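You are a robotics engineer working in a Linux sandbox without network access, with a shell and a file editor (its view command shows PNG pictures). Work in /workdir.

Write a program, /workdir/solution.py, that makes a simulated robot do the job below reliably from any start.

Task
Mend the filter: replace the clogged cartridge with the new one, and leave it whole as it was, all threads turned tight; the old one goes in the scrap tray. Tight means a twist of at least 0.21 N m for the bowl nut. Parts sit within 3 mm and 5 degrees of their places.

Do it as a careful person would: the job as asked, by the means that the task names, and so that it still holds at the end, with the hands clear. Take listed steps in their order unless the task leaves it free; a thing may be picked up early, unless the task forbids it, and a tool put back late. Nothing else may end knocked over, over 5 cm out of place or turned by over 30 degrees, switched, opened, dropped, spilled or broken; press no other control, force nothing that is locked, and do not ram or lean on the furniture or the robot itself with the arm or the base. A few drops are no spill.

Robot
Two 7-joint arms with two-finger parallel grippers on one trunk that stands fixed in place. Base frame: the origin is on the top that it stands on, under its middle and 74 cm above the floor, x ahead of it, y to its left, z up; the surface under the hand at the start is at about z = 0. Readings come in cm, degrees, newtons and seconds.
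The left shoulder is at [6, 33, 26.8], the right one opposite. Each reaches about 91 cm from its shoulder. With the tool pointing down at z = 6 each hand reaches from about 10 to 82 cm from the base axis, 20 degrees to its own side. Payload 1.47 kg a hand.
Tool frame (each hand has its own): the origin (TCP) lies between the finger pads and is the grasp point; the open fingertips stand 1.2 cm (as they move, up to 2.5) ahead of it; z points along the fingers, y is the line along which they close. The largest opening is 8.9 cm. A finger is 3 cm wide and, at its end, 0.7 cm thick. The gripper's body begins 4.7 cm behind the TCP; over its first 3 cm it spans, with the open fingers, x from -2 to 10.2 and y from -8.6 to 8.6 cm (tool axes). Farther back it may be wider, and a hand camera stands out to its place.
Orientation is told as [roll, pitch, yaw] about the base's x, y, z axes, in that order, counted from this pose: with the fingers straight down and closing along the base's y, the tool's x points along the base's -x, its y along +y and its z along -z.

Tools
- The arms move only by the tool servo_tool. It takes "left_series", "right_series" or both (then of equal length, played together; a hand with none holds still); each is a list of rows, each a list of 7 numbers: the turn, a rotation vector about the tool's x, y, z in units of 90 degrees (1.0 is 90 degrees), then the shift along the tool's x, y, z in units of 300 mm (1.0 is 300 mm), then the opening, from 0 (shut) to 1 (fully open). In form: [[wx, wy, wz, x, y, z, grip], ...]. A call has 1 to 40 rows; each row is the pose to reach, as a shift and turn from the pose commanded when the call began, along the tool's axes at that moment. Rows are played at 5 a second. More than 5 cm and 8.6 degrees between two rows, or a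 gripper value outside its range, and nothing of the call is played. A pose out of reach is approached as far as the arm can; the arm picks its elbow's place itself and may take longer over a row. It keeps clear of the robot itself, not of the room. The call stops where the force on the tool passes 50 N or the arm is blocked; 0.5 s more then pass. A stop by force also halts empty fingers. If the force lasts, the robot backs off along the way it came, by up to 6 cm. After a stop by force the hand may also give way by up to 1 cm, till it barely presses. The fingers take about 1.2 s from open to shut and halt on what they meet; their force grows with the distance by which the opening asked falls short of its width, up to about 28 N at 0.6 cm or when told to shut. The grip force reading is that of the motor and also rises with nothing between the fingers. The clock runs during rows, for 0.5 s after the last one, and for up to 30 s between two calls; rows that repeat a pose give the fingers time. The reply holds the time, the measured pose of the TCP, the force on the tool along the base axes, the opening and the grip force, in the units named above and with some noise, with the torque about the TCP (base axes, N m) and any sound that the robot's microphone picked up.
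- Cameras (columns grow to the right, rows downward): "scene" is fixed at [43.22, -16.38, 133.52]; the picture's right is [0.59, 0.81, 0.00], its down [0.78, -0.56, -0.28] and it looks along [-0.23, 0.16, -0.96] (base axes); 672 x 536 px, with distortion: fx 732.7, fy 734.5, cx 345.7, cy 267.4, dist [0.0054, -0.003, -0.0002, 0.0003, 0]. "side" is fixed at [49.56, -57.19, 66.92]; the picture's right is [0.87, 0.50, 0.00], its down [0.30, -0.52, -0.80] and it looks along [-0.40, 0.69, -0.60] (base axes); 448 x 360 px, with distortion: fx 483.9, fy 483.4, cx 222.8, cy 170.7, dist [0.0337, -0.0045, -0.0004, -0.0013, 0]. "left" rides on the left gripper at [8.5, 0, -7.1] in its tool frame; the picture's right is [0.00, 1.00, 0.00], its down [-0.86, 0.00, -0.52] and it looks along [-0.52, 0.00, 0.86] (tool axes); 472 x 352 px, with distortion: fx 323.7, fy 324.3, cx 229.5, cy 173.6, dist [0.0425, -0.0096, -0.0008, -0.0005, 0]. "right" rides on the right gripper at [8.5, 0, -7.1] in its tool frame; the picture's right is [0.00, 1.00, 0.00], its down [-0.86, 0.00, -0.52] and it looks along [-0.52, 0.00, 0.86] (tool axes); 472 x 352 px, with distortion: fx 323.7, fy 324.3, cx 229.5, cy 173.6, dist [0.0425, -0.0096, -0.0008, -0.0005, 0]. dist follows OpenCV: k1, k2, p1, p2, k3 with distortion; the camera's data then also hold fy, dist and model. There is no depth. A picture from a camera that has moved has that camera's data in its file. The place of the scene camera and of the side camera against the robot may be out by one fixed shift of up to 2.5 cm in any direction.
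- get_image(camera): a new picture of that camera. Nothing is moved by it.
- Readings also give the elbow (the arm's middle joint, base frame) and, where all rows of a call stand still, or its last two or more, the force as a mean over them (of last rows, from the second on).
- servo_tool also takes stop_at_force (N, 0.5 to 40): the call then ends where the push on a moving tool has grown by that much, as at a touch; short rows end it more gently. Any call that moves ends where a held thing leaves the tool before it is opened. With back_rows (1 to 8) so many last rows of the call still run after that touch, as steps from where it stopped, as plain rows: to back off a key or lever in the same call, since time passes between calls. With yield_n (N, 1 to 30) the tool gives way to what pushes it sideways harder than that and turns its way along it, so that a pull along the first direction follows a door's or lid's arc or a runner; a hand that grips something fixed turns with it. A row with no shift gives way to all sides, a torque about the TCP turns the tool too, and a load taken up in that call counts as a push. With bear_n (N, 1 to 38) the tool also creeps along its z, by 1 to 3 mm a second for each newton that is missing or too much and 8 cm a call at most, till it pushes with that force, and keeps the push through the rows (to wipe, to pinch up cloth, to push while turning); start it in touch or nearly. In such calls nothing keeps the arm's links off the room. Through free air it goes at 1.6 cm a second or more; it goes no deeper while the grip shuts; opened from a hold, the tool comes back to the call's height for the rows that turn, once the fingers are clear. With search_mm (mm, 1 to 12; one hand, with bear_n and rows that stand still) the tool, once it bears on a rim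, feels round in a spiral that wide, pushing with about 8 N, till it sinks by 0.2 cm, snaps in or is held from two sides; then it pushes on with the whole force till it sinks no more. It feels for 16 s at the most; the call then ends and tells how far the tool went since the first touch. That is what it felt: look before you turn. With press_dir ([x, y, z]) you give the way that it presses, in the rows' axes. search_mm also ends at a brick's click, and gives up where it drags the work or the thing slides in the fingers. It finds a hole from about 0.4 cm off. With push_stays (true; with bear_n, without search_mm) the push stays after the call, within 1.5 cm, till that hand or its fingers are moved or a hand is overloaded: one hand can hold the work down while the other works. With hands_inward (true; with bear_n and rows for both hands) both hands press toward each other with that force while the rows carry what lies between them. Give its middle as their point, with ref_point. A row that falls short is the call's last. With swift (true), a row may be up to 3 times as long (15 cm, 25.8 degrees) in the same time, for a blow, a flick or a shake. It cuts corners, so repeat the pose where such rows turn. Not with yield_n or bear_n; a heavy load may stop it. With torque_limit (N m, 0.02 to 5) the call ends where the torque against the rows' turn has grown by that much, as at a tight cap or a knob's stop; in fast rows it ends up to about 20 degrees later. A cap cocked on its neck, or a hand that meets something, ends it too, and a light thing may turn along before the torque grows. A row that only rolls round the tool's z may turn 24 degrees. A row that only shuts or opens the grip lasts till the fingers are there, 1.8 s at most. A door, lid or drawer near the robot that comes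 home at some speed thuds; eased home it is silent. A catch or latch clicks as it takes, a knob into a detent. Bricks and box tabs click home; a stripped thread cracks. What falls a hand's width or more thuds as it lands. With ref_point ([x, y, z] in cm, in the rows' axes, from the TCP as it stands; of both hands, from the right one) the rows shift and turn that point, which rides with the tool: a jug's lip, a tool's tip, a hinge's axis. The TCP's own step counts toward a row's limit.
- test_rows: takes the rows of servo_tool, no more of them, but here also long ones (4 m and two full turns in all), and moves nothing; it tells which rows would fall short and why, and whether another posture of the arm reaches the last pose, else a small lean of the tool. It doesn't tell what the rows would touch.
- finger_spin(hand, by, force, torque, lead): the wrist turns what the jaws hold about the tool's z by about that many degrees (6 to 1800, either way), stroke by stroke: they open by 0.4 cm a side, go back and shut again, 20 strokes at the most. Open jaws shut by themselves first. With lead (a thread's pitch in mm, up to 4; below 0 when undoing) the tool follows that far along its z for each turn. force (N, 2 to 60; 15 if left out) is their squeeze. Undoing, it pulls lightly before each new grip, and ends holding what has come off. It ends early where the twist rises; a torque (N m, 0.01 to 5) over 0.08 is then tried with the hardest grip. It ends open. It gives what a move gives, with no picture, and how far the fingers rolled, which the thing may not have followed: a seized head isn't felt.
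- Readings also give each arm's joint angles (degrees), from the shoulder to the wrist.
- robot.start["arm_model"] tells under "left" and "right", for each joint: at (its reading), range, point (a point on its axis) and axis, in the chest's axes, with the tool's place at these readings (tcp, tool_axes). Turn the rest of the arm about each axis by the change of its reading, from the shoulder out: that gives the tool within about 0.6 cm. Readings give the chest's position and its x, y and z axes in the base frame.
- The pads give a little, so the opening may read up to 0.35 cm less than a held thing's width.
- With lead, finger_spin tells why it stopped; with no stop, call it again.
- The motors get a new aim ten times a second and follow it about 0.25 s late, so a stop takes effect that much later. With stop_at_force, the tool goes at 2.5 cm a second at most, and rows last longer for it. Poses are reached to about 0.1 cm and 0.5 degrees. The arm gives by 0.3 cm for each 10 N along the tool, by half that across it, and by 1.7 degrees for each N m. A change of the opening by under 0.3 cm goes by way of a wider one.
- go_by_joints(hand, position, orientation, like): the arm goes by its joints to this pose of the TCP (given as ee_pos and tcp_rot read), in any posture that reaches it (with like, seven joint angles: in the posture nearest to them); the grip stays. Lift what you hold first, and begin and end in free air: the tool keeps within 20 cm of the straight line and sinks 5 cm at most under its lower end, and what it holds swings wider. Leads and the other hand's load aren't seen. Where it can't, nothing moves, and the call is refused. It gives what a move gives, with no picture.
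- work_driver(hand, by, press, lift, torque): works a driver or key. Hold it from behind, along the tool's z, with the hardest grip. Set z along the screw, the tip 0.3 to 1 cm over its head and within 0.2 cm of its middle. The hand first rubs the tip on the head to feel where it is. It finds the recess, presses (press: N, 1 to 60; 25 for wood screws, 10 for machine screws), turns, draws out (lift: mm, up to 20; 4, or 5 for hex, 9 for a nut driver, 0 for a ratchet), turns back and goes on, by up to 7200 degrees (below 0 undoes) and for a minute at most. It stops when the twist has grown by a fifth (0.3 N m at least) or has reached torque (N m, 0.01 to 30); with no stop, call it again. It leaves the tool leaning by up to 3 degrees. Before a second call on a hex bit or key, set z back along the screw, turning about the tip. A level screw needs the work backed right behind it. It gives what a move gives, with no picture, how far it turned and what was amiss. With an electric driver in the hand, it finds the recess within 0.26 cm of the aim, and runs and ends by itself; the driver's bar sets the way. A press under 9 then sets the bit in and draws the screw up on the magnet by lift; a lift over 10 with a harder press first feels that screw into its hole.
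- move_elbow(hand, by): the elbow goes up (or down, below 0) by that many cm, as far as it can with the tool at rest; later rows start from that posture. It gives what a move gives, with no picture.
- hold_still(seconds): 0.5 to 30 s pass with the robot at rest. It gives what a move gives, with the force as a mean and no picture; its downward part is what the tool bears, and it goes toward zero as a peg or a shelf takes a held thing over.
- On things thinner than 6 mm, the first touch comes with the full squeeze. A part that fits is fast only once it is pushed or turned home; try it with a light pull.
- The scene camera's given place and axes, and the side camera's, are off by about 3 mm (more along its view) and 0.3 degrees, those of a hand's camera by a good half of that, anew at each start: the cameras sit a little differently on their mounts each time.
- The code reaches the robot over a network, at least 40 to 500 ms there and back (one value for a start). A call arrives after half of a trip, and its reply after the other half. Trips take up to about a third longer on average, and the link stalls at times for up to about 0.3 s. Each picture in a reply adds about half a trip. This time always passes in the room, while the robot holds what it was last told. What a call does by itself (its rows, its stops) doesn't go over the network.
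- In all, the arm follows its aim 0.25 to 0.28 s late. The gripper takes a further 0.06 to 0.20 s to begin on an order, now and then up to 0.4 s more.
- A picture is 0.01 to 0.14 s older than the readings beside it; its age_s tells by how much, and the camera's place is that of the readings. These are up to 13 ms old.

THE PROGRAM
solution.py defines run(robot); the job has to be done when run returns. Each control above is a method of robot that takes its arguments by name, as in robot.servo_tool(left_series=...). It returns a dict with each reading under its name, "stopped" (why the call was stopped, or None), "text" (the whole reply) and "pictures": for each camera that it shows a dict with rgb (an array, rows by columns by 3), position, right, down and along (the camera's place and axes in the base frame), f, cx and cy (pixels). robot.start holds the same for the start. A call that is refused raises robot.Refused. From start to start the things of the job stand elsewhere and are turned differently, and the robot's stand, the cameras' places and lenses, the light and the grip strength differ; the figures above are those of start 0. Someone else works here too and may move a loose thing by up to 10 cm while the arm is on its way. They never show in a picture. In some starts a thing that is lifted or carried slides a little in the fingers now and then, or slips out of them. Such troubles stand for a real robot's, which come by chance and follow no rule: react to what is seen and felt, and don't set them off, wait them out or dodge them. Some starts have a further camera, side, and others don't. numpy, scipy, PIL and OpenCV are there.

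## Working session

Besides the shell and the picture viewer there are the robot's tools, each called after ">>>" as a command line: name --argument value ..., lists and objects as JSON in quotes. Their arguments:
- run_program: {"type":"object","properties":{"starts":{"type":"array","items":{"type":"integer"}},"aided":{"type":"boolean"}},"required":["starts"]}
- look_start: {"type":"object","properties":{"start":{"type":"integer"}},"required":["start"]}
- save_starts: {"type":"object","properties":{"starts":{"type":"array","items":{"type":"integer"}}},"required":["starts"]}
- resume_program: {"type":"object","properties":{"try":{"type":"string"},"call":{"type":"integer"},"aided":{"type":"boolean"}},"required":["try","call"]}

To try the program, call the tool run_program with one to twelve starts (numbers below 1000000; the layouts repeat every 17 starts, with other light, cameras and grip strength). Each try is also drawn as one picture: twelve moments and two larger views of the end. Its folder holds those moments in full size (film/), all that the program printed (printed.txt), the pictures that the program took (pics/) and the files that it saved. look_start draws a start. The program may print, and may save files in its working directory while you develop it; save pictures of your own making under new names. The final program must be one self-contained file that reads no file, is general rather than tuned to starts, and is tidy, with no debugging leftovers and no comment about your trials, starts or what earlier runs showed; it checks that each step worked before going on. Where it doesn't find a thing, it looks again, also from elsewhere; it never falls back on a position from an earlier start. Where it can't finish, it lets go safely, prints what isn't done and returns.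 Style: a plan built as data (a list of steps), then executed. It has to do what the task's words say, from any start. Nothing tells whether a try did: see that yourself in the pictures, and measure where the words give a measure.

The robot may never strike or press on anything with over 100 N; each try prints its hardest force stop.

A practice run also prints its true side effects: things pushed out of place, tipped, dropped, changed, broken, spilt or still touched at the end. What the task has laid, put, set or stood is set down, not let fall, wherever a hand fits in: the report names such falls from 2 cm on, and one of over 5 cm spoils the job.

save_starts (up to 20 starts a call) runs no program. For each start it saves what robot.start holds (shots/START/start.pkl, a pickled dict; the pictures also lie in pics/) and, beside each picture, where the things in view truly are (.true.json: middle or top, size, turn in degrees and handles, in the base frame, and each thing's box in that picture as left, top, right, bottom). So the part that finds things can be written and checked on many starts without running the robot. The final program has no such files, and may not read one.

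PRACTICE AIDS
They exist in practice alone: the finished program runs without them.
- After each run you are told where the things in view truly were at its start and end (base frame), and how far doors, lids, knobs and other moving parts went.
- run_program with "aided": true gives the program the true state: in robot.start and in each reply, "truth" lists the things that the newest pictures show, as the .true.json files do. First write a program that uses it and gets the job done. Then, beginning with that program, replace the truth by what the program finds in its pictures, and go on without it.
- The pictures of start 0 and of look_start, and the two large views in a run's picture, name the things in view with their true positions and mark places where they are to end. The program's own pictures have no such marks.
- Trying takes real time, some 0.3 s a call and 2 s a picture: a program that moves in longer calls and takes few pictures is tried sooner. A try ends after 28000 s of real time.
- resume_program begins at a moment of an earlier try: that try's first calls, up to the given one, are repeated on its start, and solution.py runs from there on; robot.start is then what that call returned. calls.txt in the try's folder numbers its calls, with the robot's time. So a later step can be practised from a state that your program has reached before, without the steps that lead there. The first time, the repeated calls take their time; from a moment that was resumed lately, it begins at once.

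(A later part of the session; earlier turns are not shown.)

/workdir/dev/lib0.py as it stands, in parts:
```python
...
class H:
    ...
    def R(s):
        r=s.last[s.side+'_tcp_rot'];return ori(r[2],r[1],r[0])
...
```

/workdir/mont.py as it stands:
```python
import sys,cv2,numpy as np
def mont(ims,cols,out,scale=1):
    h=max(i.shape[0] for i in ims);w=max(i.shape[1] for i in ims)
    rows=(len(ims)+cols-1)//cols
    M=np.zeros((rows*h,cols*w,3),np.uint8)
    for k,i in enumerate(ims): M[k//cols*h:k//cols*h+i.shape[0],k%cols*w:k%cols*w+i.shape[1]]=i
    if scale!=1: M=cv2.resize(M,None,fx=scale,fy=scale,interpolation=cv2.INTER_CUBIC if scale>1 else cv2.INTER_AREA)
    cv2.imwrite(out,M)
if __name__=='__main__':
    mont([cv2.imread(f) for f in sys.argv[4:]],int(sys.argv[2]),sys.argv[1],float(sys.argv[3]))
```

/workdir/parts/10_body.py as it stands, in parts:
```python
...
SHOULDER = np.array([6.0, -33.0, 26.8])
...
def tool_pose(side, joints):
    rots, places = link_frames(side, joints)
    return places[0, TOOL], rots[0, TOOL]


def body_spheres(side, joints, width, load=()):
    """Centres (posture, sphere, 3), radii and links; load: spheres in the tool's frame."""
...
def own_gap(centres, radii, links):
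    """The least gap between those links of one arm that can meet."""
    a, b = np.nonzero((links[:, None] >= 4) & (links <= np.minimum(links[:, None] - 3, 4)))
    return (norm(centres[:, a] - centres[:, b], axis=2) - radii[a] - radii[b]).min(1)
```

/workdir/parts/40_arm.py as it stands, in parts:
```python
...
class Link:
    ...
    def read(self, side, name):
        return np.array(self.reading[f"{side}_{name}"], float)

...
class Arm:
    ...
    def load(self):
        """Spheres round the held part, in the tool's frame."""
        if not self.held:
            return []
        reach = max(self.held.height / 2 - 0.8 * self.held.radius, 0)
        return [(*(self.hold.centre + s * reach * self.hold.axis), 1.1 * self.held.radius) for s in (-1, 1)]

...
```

View /workdir/v/a.png

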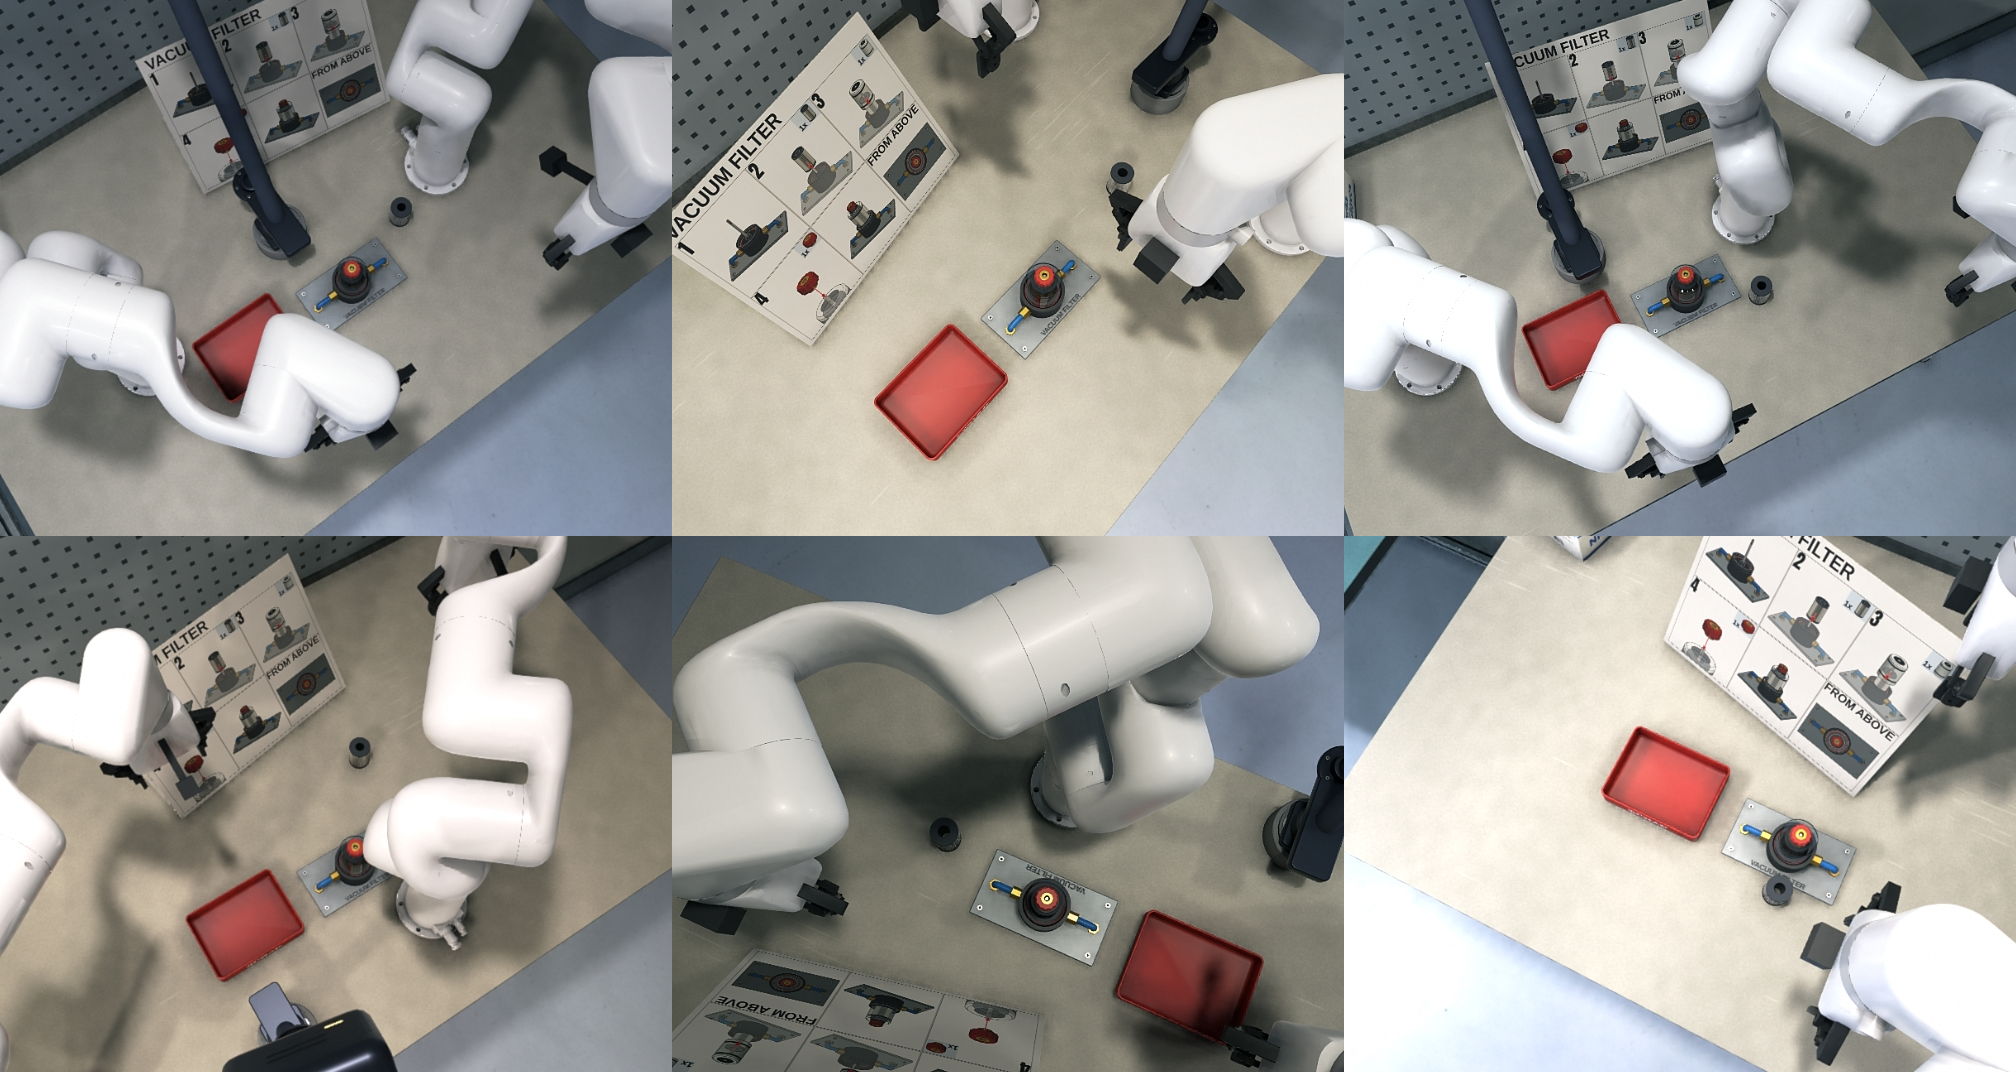

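```bash
cd /workdir && python3 - <<'E'
import glob,pickle,cv2
from mont import mont
fs=sorted(glob.glob('runs/0*_start1/p_*.pkl'));print(len(fs))
ims=[]
for f in fs:
    d=pickle.load(open(f,'rb'));im=d['pic']['rgb'][...,::-1].copy()
    if im.shape[1]==472:
        cv2.putText(im,f[5:8]+f[-7:-4],(5,15),0,.5,(0,0,255));ims.append(im)
print(len(ims),d['pic'].keys(),d['truth'])
mont(ims[:20],4,'v/a.png')
E
```

```text
59
54 dict_keys(['position', 'right', 'down', 'along', 'f', 'cx', 'cy', 'fy', 'dist', 'model', 'age_s', 'rgb']) [{'name': 'new cartridge', 'centre': [45.0, 11.0, 6.8], 'size': [4.0, 4.0, 5.5], 'yaw': 100.0, 'tilt': 0, 'foot_top_z': [4.0, 9.5]}, {'name': 'filter bowl', 'centre': [45.0, 11.0, 7.2], 'size': [5.6, 5.5, 6.3], 'yaw': -180.0, 'tilt': 0, 'foot_top_z': [4.0, 10.3]}, {'name': 'bowl nut', 'centre': [45.0, 11.0, 11.2], 'size': [3.0, 3.0, 1.8], 'yaw': -134.0, 'tilt': 0, 'foot_top_z': [10.3, 12.0]}, {'name': 'clogged cartridge', 'centre': [67.0, 9.9, 3.2], 'size': [4.0, 4.0, 5.5], 'yaw': 179.0, 'tilt': 0, 'foot_top_z': [0.4, 5.9]}, {'name': 'scrap', 'top': [67.0, 10.0, 0.4], 'size': [16.4, 12.4], 'yaw': 180.0}, {'name': 'scrap tray', 'centre': [67.0, 10.0, 1.8], 'size': [17.0, 13.0, 3.5], 'yaw': 180.0, 'tilt': 0, 'foot_top_z': [0.0, 3.5]}, {'name': 'vacuum filter leaflet', 'centre': [57.3, -23.8, 13.3], 'size': [42.0, 19.3, 26.5], 'yaw': -170.0, 'tilt': 0, 'foot_top_z': [0.0, 26.5]}]
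```

View /workdir/v/a.png

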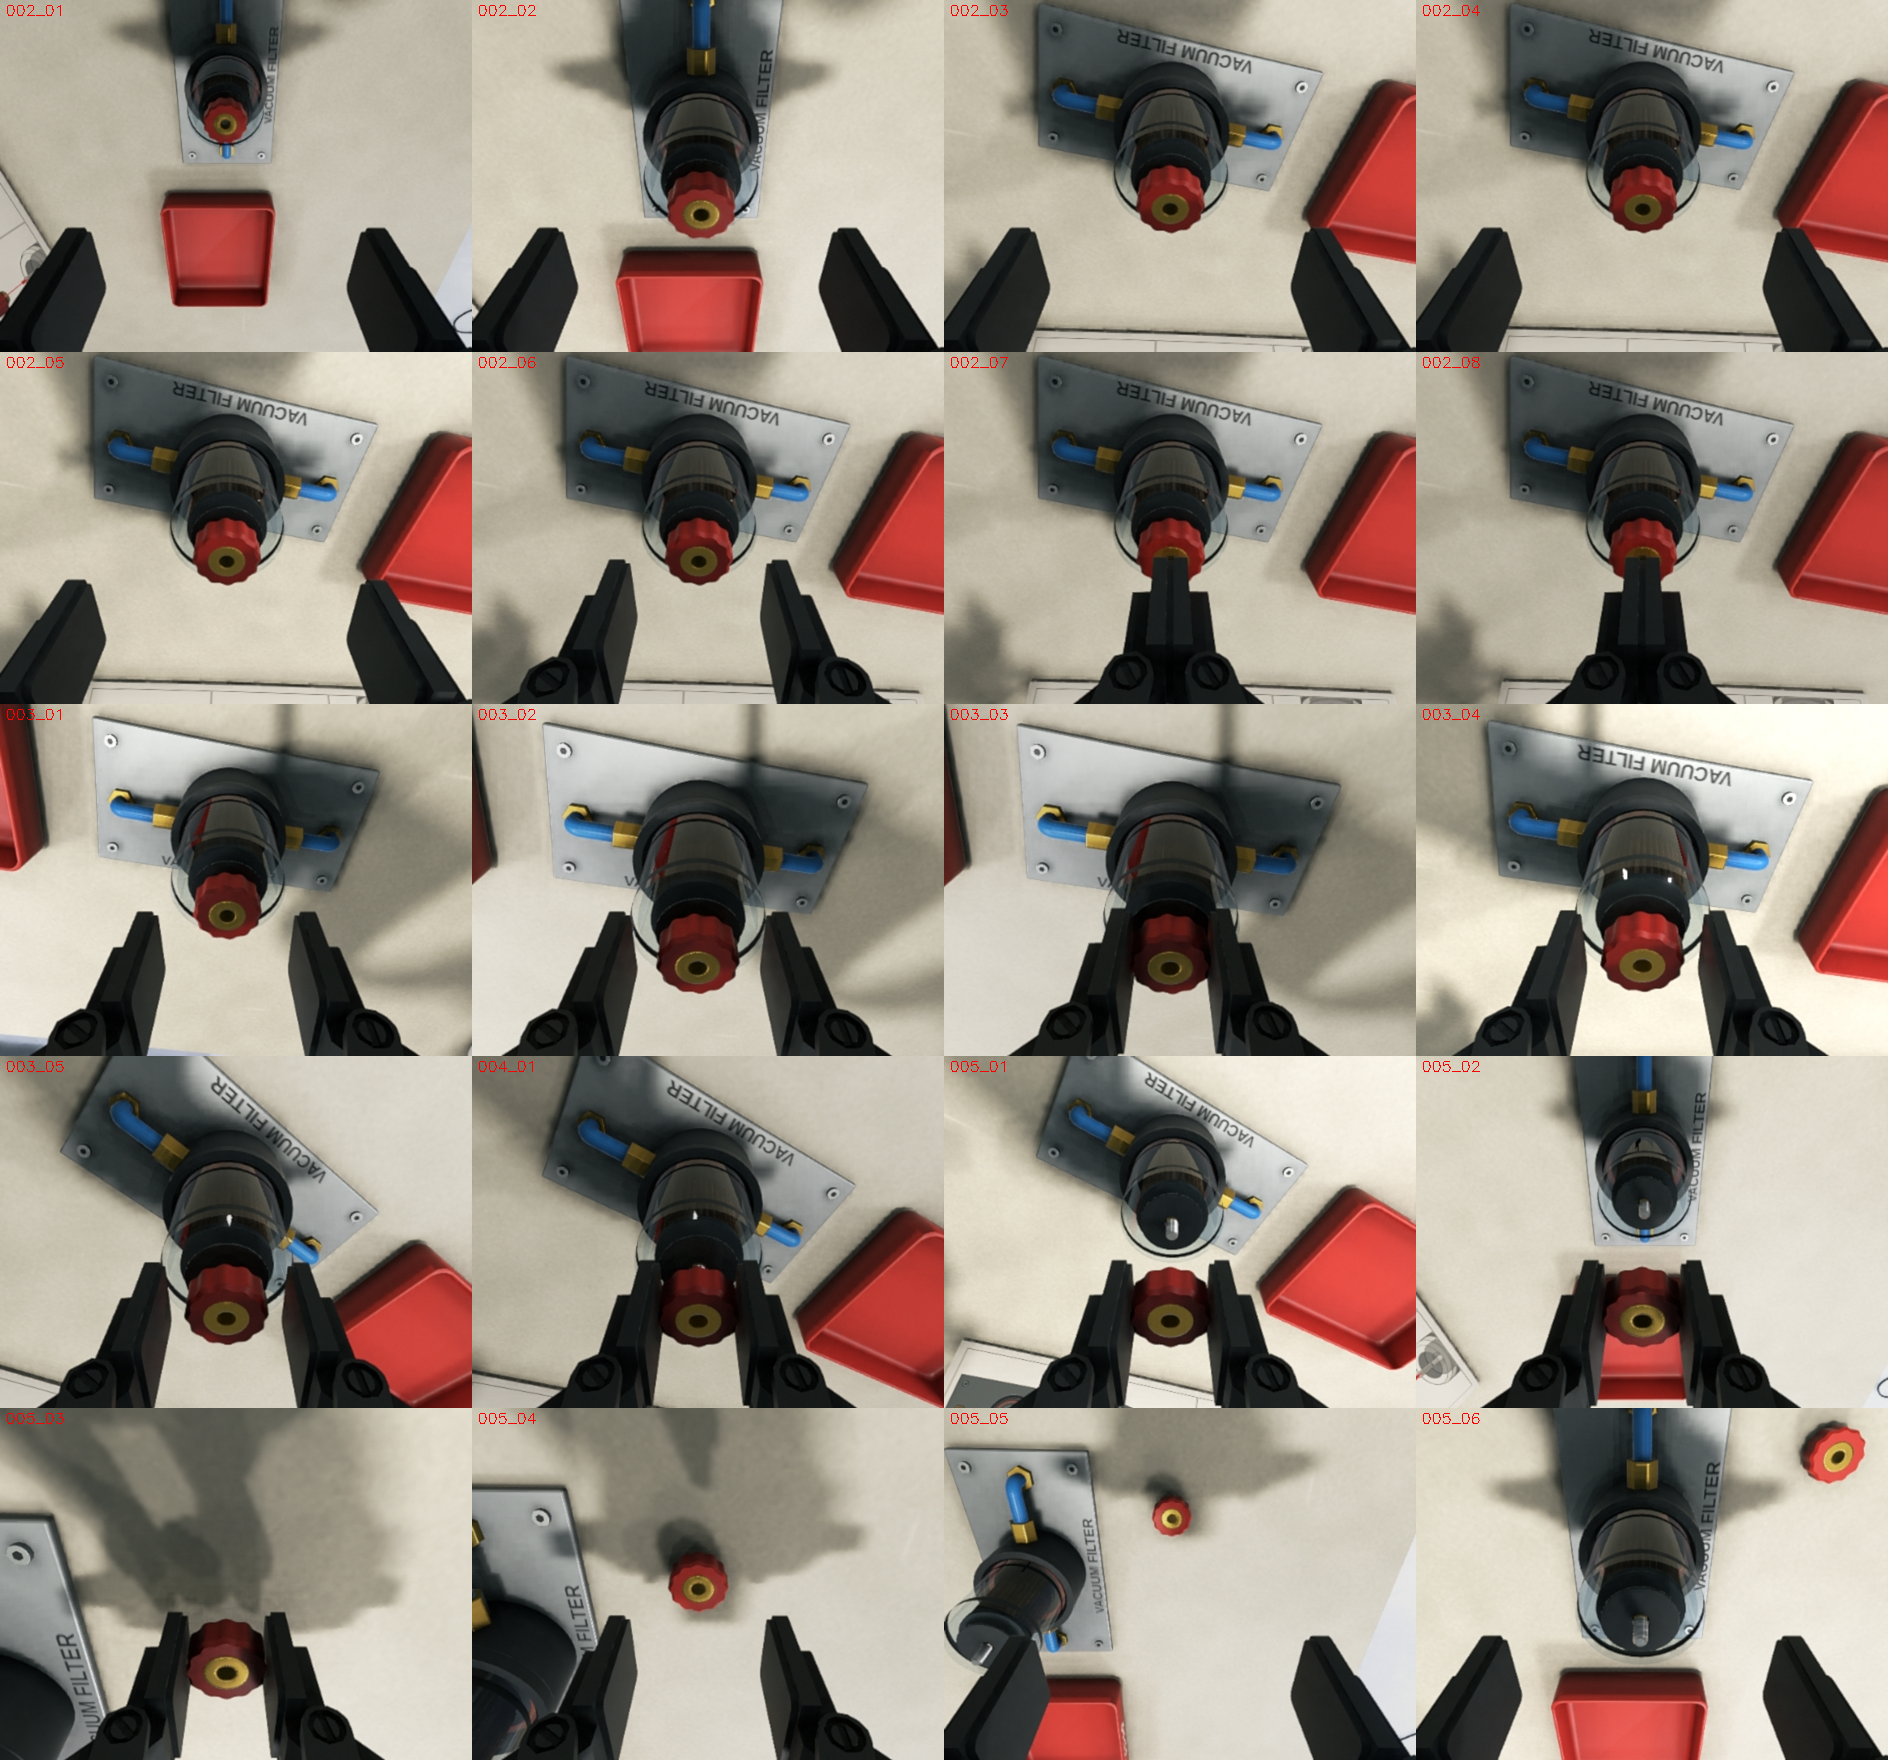

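```bash
cd /workdir && python3 - <<'E'
import glob,pickle,cv2
from mont import mont
fs=sorted(glob.glob('runs/0*_start1/p_*.pkl'))
ims=[]
for f in fs:
    d=pickle.load(open(f,'rb'));im=d['pic']['rgb'][...,::-1].copy()
    if im.shape[1]==472:
        cv2.putText(im,f[5:8]+f[-7:-4],(5,15),0,.5,(0,0,255));ims.append(im)
mont(ims[20:40],4,'v/a.png')
E
```

```text
(no output)
```

View /workdir/v/a.png

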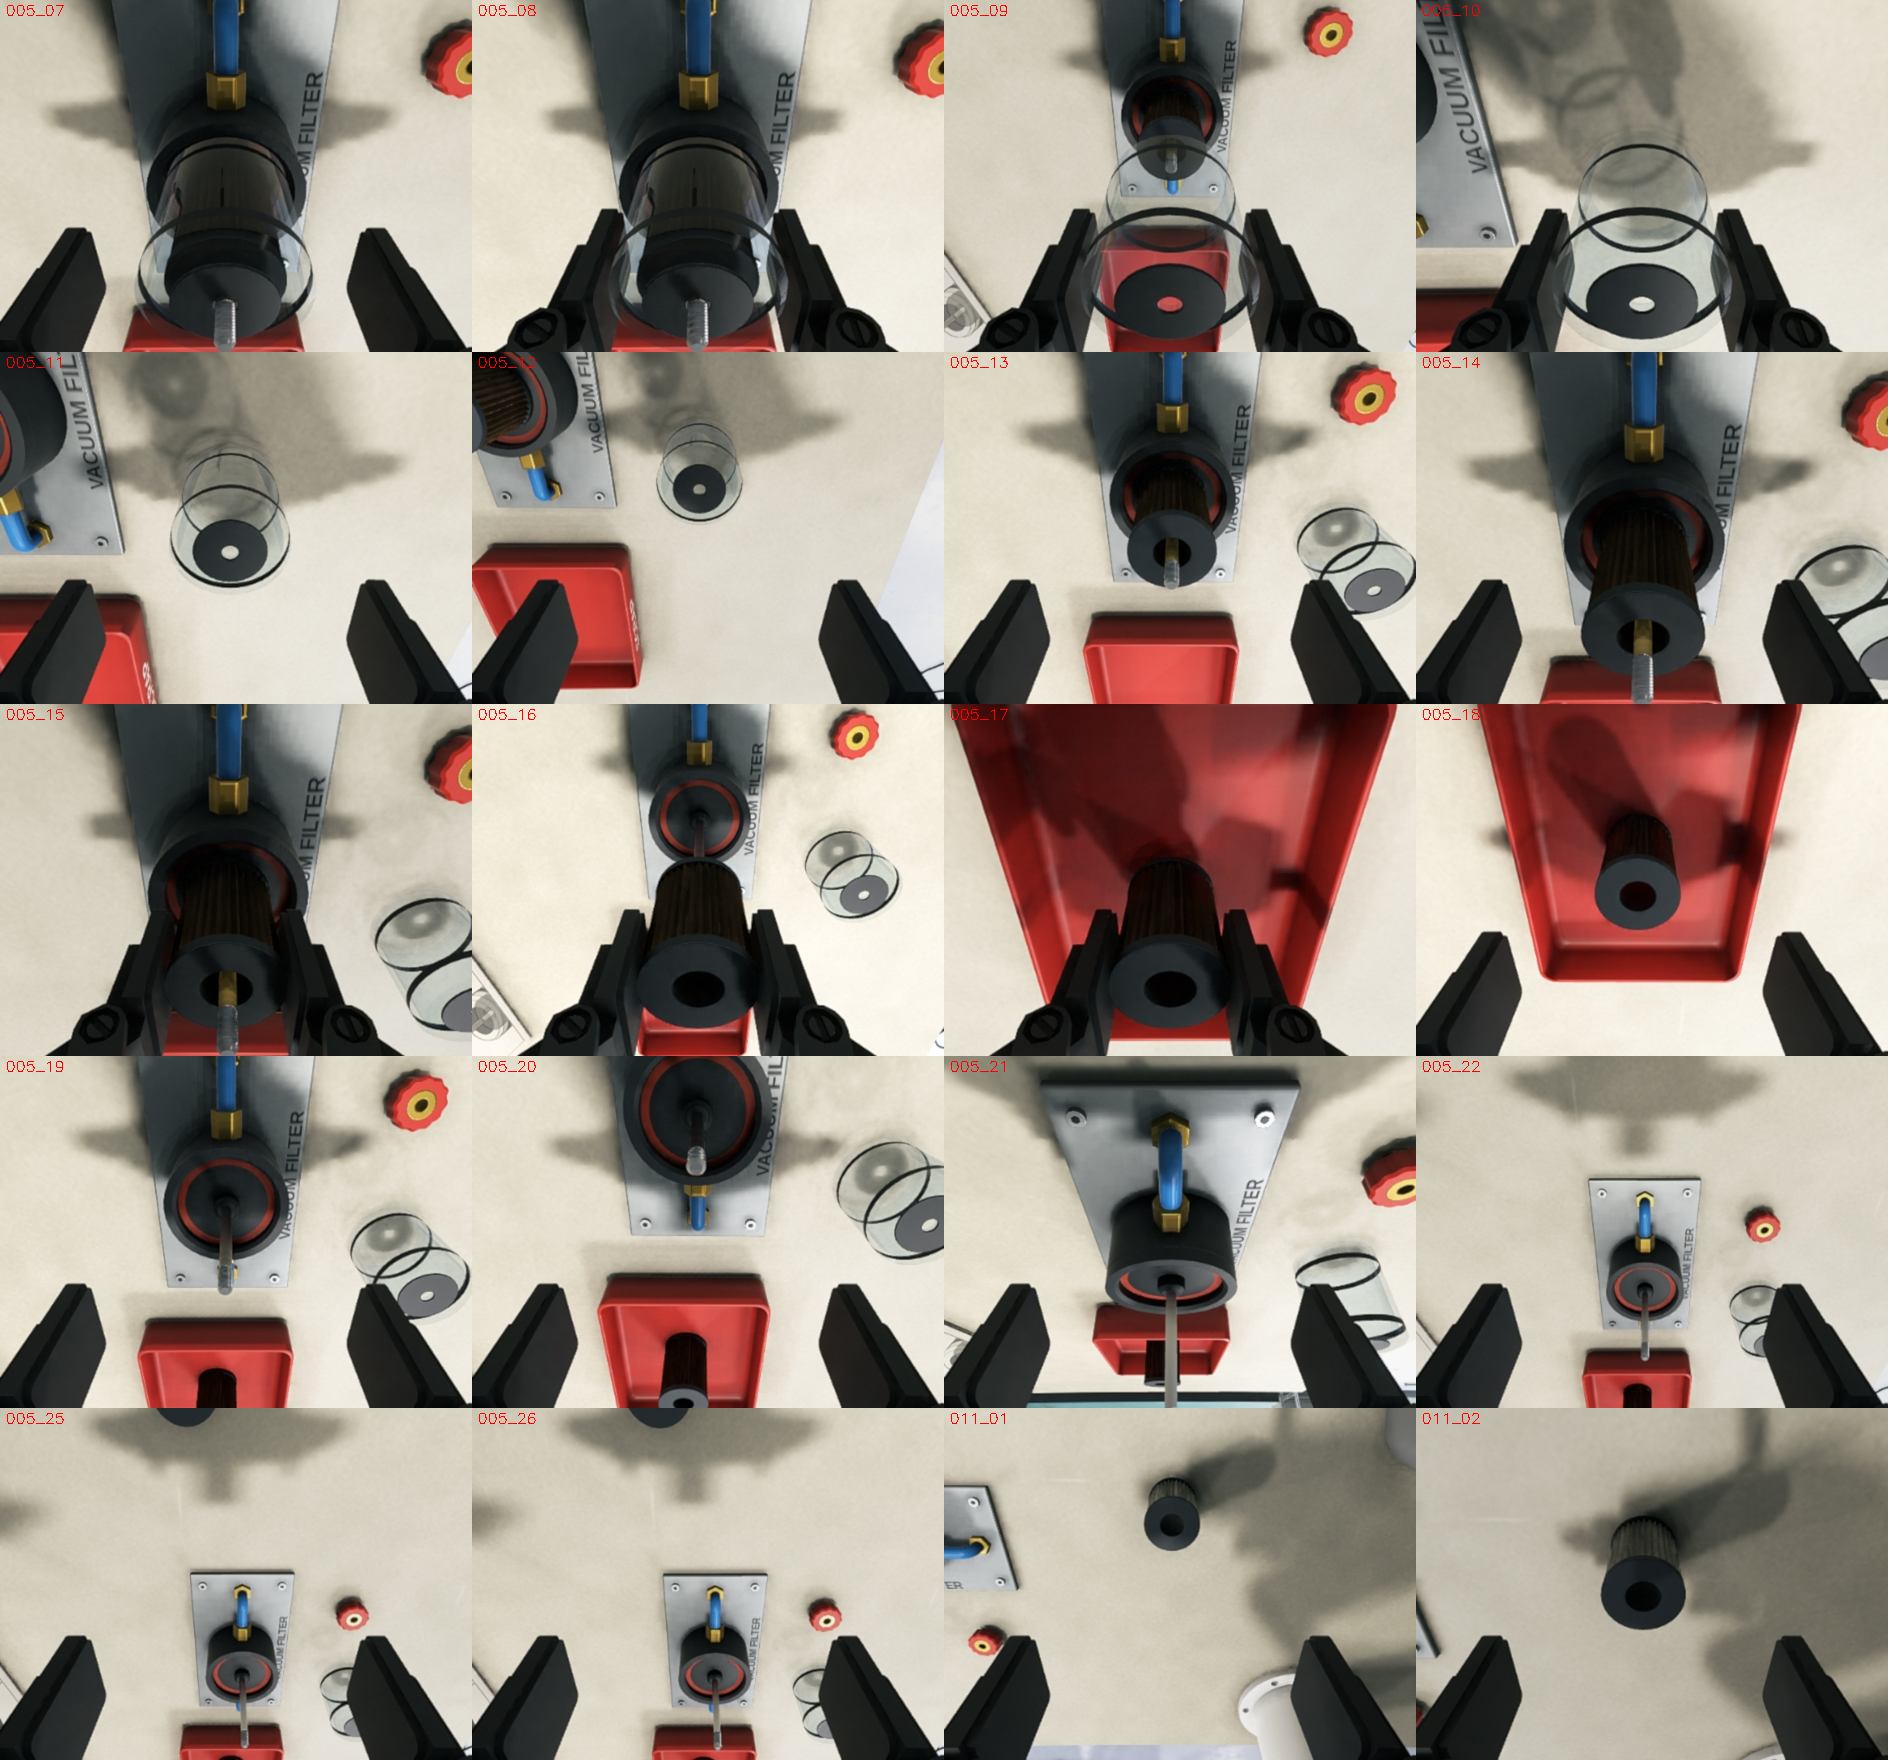

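```bash
cd /workdir && ls runs/011_start1 runs/011_start1/pics | head -50; du -sh runs shots; df -h . | tail -1; cat > /tmp/t.py <<'E'
src=''.join(open(f'/workdir/parts/{f}').read() for f in ('00_head.py','10_body.py','20_room.py','40_arm.py'))
exec(src)
for q2 in (-60,-45,-30,-15,0):
  for q4 in (90,105,120,135):
    q=np.array([0,q2,0,q4,0,180-q2-q4,0.]);p,R=tool_pose('right',q);c,r,l=body_spheres('right',q,8.9)
    print(q2,q4,(p-SHOULDER*[1,1,0]).round(1),R[2,2].round(2),own_gap(c,r,l).round(1),'back',(c[0,:,0]-r).min().round(1)-6,'top',(c[0,:,2]+r).max().round(1))
import pickle
for i in range(17):
    s=pickle.load(open(f'shots/{i}/start.pkl','rb'));print(i,s['left_ee_pos'],s['right_ee_pos'],s['pictures']['scene']['position'],s['pictures']['side']['position'])
print(s.keys(), s['pictures']['left']['position'],s['pictures']['left']['right'])
E
python3 /tmp/t.py
```

```text
runs/011_start1:
calls.txt
film
film.png
p_01.pkl
p_02.pkl
p_03.pkl
p_04.pkl
p_05.pkl
p_06.pkl
p_07.pkl
p_08.pkl
p_09.pkl
pics
printed.txt
solution.py

runs/011_start1/pics:
089_scene.json
089_scene.png
092_left.json
092_left.png
094_left.json
094_left.png
119_left.json
119_left.png
123_left.json
123_left.png
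126_left.json
126_left.png
132_left.json
132_left.png
136_left.json
136_left.png
140_left.json
140_left.png
142_left.json
142_left.png
153M	runs
128M	shots
/dev/vda        252G  1.7G   80G   3% /
-60 90 [-4.7  0.  54.8] -1.0 [5.] back -30.3 top 83.4
-60 105 [ 3.6  0.  51. ] -1.0 [8.7] back -27.7 top 79.6
-60 120 [10.6  0.  45.1] -1.0 [12.1] back -27.3 top 73.7
-60 135 [15.9  0.  37.6] -1.0 [12.6] back -27.3 top 66.2
-45 90 [ 9.3  0.  56.2] -1.0 [8.7] back -21.9 top 84.8
-45 105 [16.4  0.  50.4] -1.0 [12.1] back -21.6 top 79.0
-45 120 [21.7  0.  42.9] -1.0 [15.3] back -21.6 top 71.5
-45 135 [24.8  0.  34.3] -1.0 [17.7] back -21.6 top 63.2
-30 90 [23.3  0.  53.9] -1.0 [12.1] back -15.5 top 82.5
-30 105 [28.6  0.  46.5] -1.0 [15.3] back -15.5 top 75.1
-30 120 [31.7  0.  37.8] -1.0 [18.] back -15.5 top 66.7
-30 135 [32.6  0.  28.7] -1.0 [17.7] back -15.5 top 64.8
-15 90 [36.2  0.  48.1] -1.0 [15.3] back -10.0 top 76.7
-15 105 [39.3  0.  39.5] -1.0 [18.] back -10.0 top 68.4
-15 120 [40.2  0.  30.4] -1.0 [20.] back -10.0 top 66.4
-15 135 [38.6  0.  21.3] -1.0 [17.7] back -10.0 top 64.0
0 90 [47.1  0.  39.2] -1.0 [18.] back -10.0 top 68.0
0 105 [47.9  0.  30. ] -1.0 [20.4] back -10.0 top 66.1
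0 120 [46.4  0.  21. ] -1.0 [20.] back -10.0 top 63.7
0 135 [42.5  0.  12.7] -1.0 [17.7] back -10.0 top 61.0
0 [37.29, 27.46, 39.98] [37.84, -10.03, 33.89] [ 43.22 -16.38 133.52] [ 49.56 -57.19  66.92]
1 [39.85, 23.54, 29.64] [37.75, -10.43, 38.65] [67.78 27.82 95.46] [109.24  72.31  93.17]
2 [44.02, 48.81, 34.25] [46.29, 0.38, 37.01] [ 56.59  -6.11 133.69] [-21.31 -32.77  81.5 ]
3 [38.81, -5.19, 32.05] [35.35, -53.78, 40.59] [-13.06  -1.98 128.32] [ 52.39 -59.76  86.4 ]
4 [31.66, -4.81, 39.59] [35.01, -53.68, 36.3] [ 34.58 -29.9  104.01] [  0.52 -84.64  81.64]
5 [37.11, 27.65, 31.98] [38.41, -7.66, 36.43] [51.08 36.21 97.  ] [115.75  44.79  62.41]
6 [38.05, 26.33, 34.12] [38.89, -4.57, 30.12] [70.35 39.95 97.09] [131.16  62.71  92.03]
7 [38.22, 43.23, 31.44] [38.46, 7.22, 33.3] [47.69 26.85 99.2 ] [ 37.12 104.15  61.67]
8 [31.56, -5.41, 39.17] [36.48, -52.67, 34.39] [13.93 -3.13 95.99] [ -62.17 -126.65  100.52]
9 [43.25, 47.29, 29.8] [39.13, 1.04, 38.16] [-8.59  1.62 76.71] [  3.9  -27.81  90.34]
10 [36.5, 28.42, 30.76] [38.65, -6.29, 31.57] [61.21 39.08 91.41] [-7.34 26.56 64.48]
11 [46.28, -0.52, 29.85] [36.91, -52.36, 35.1] [ 29.4  -13.39 102.75] [  3.4  -89.7   69.32]
12 [39.15, -1.04, 37.05] [39.46, -35.14, 32.91] [ -8.31   4.99 105.87] [-72.43 -46.85 102.05]
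13 [34.53, 30.82, 38.65] [39.12, 1.7, 37.96] [ 29.45   8.32 106.14] [101.45 -71.83 135.87]
14 [31.91, -2.94, 39.5] [18.62, -70.99, 37.65] [ 45.79 -44.07 101.89] [-22.76  17.43  81.25]
15 [43.38, 36.38, 31.27] [31.92, -2.5, 36.77] [70.79 38.85 96.46] [143.95  72.56 133.6 ]
16 [39.04, -2.92, 27.62] [39.01, -50.87, 29.77] [-4.7  -7.19 96.86] [ -4.02 -93.89  59.52]
dict_keys(['stopped', 'text', 'clock', 'left_ee_pos', 'left_tcp_rot', 'left_wrist_force', 'left_ft_torque', 'left_grip_width', 'left_finger_force', 'left_joint angles', 'left_elbow', 'right_ee_pos', 'right_tcp_rot', 'right_wrist_force', 'right_ft_torque', 'right_grip_width', 'right_finger_force', 'right_joint angles', 'right_elbow', 'chest position', 'chest axes', 'pictures', 'arm_model']) [30.48 -2.91 34.71] [0.0012 1.     0.0014]
```

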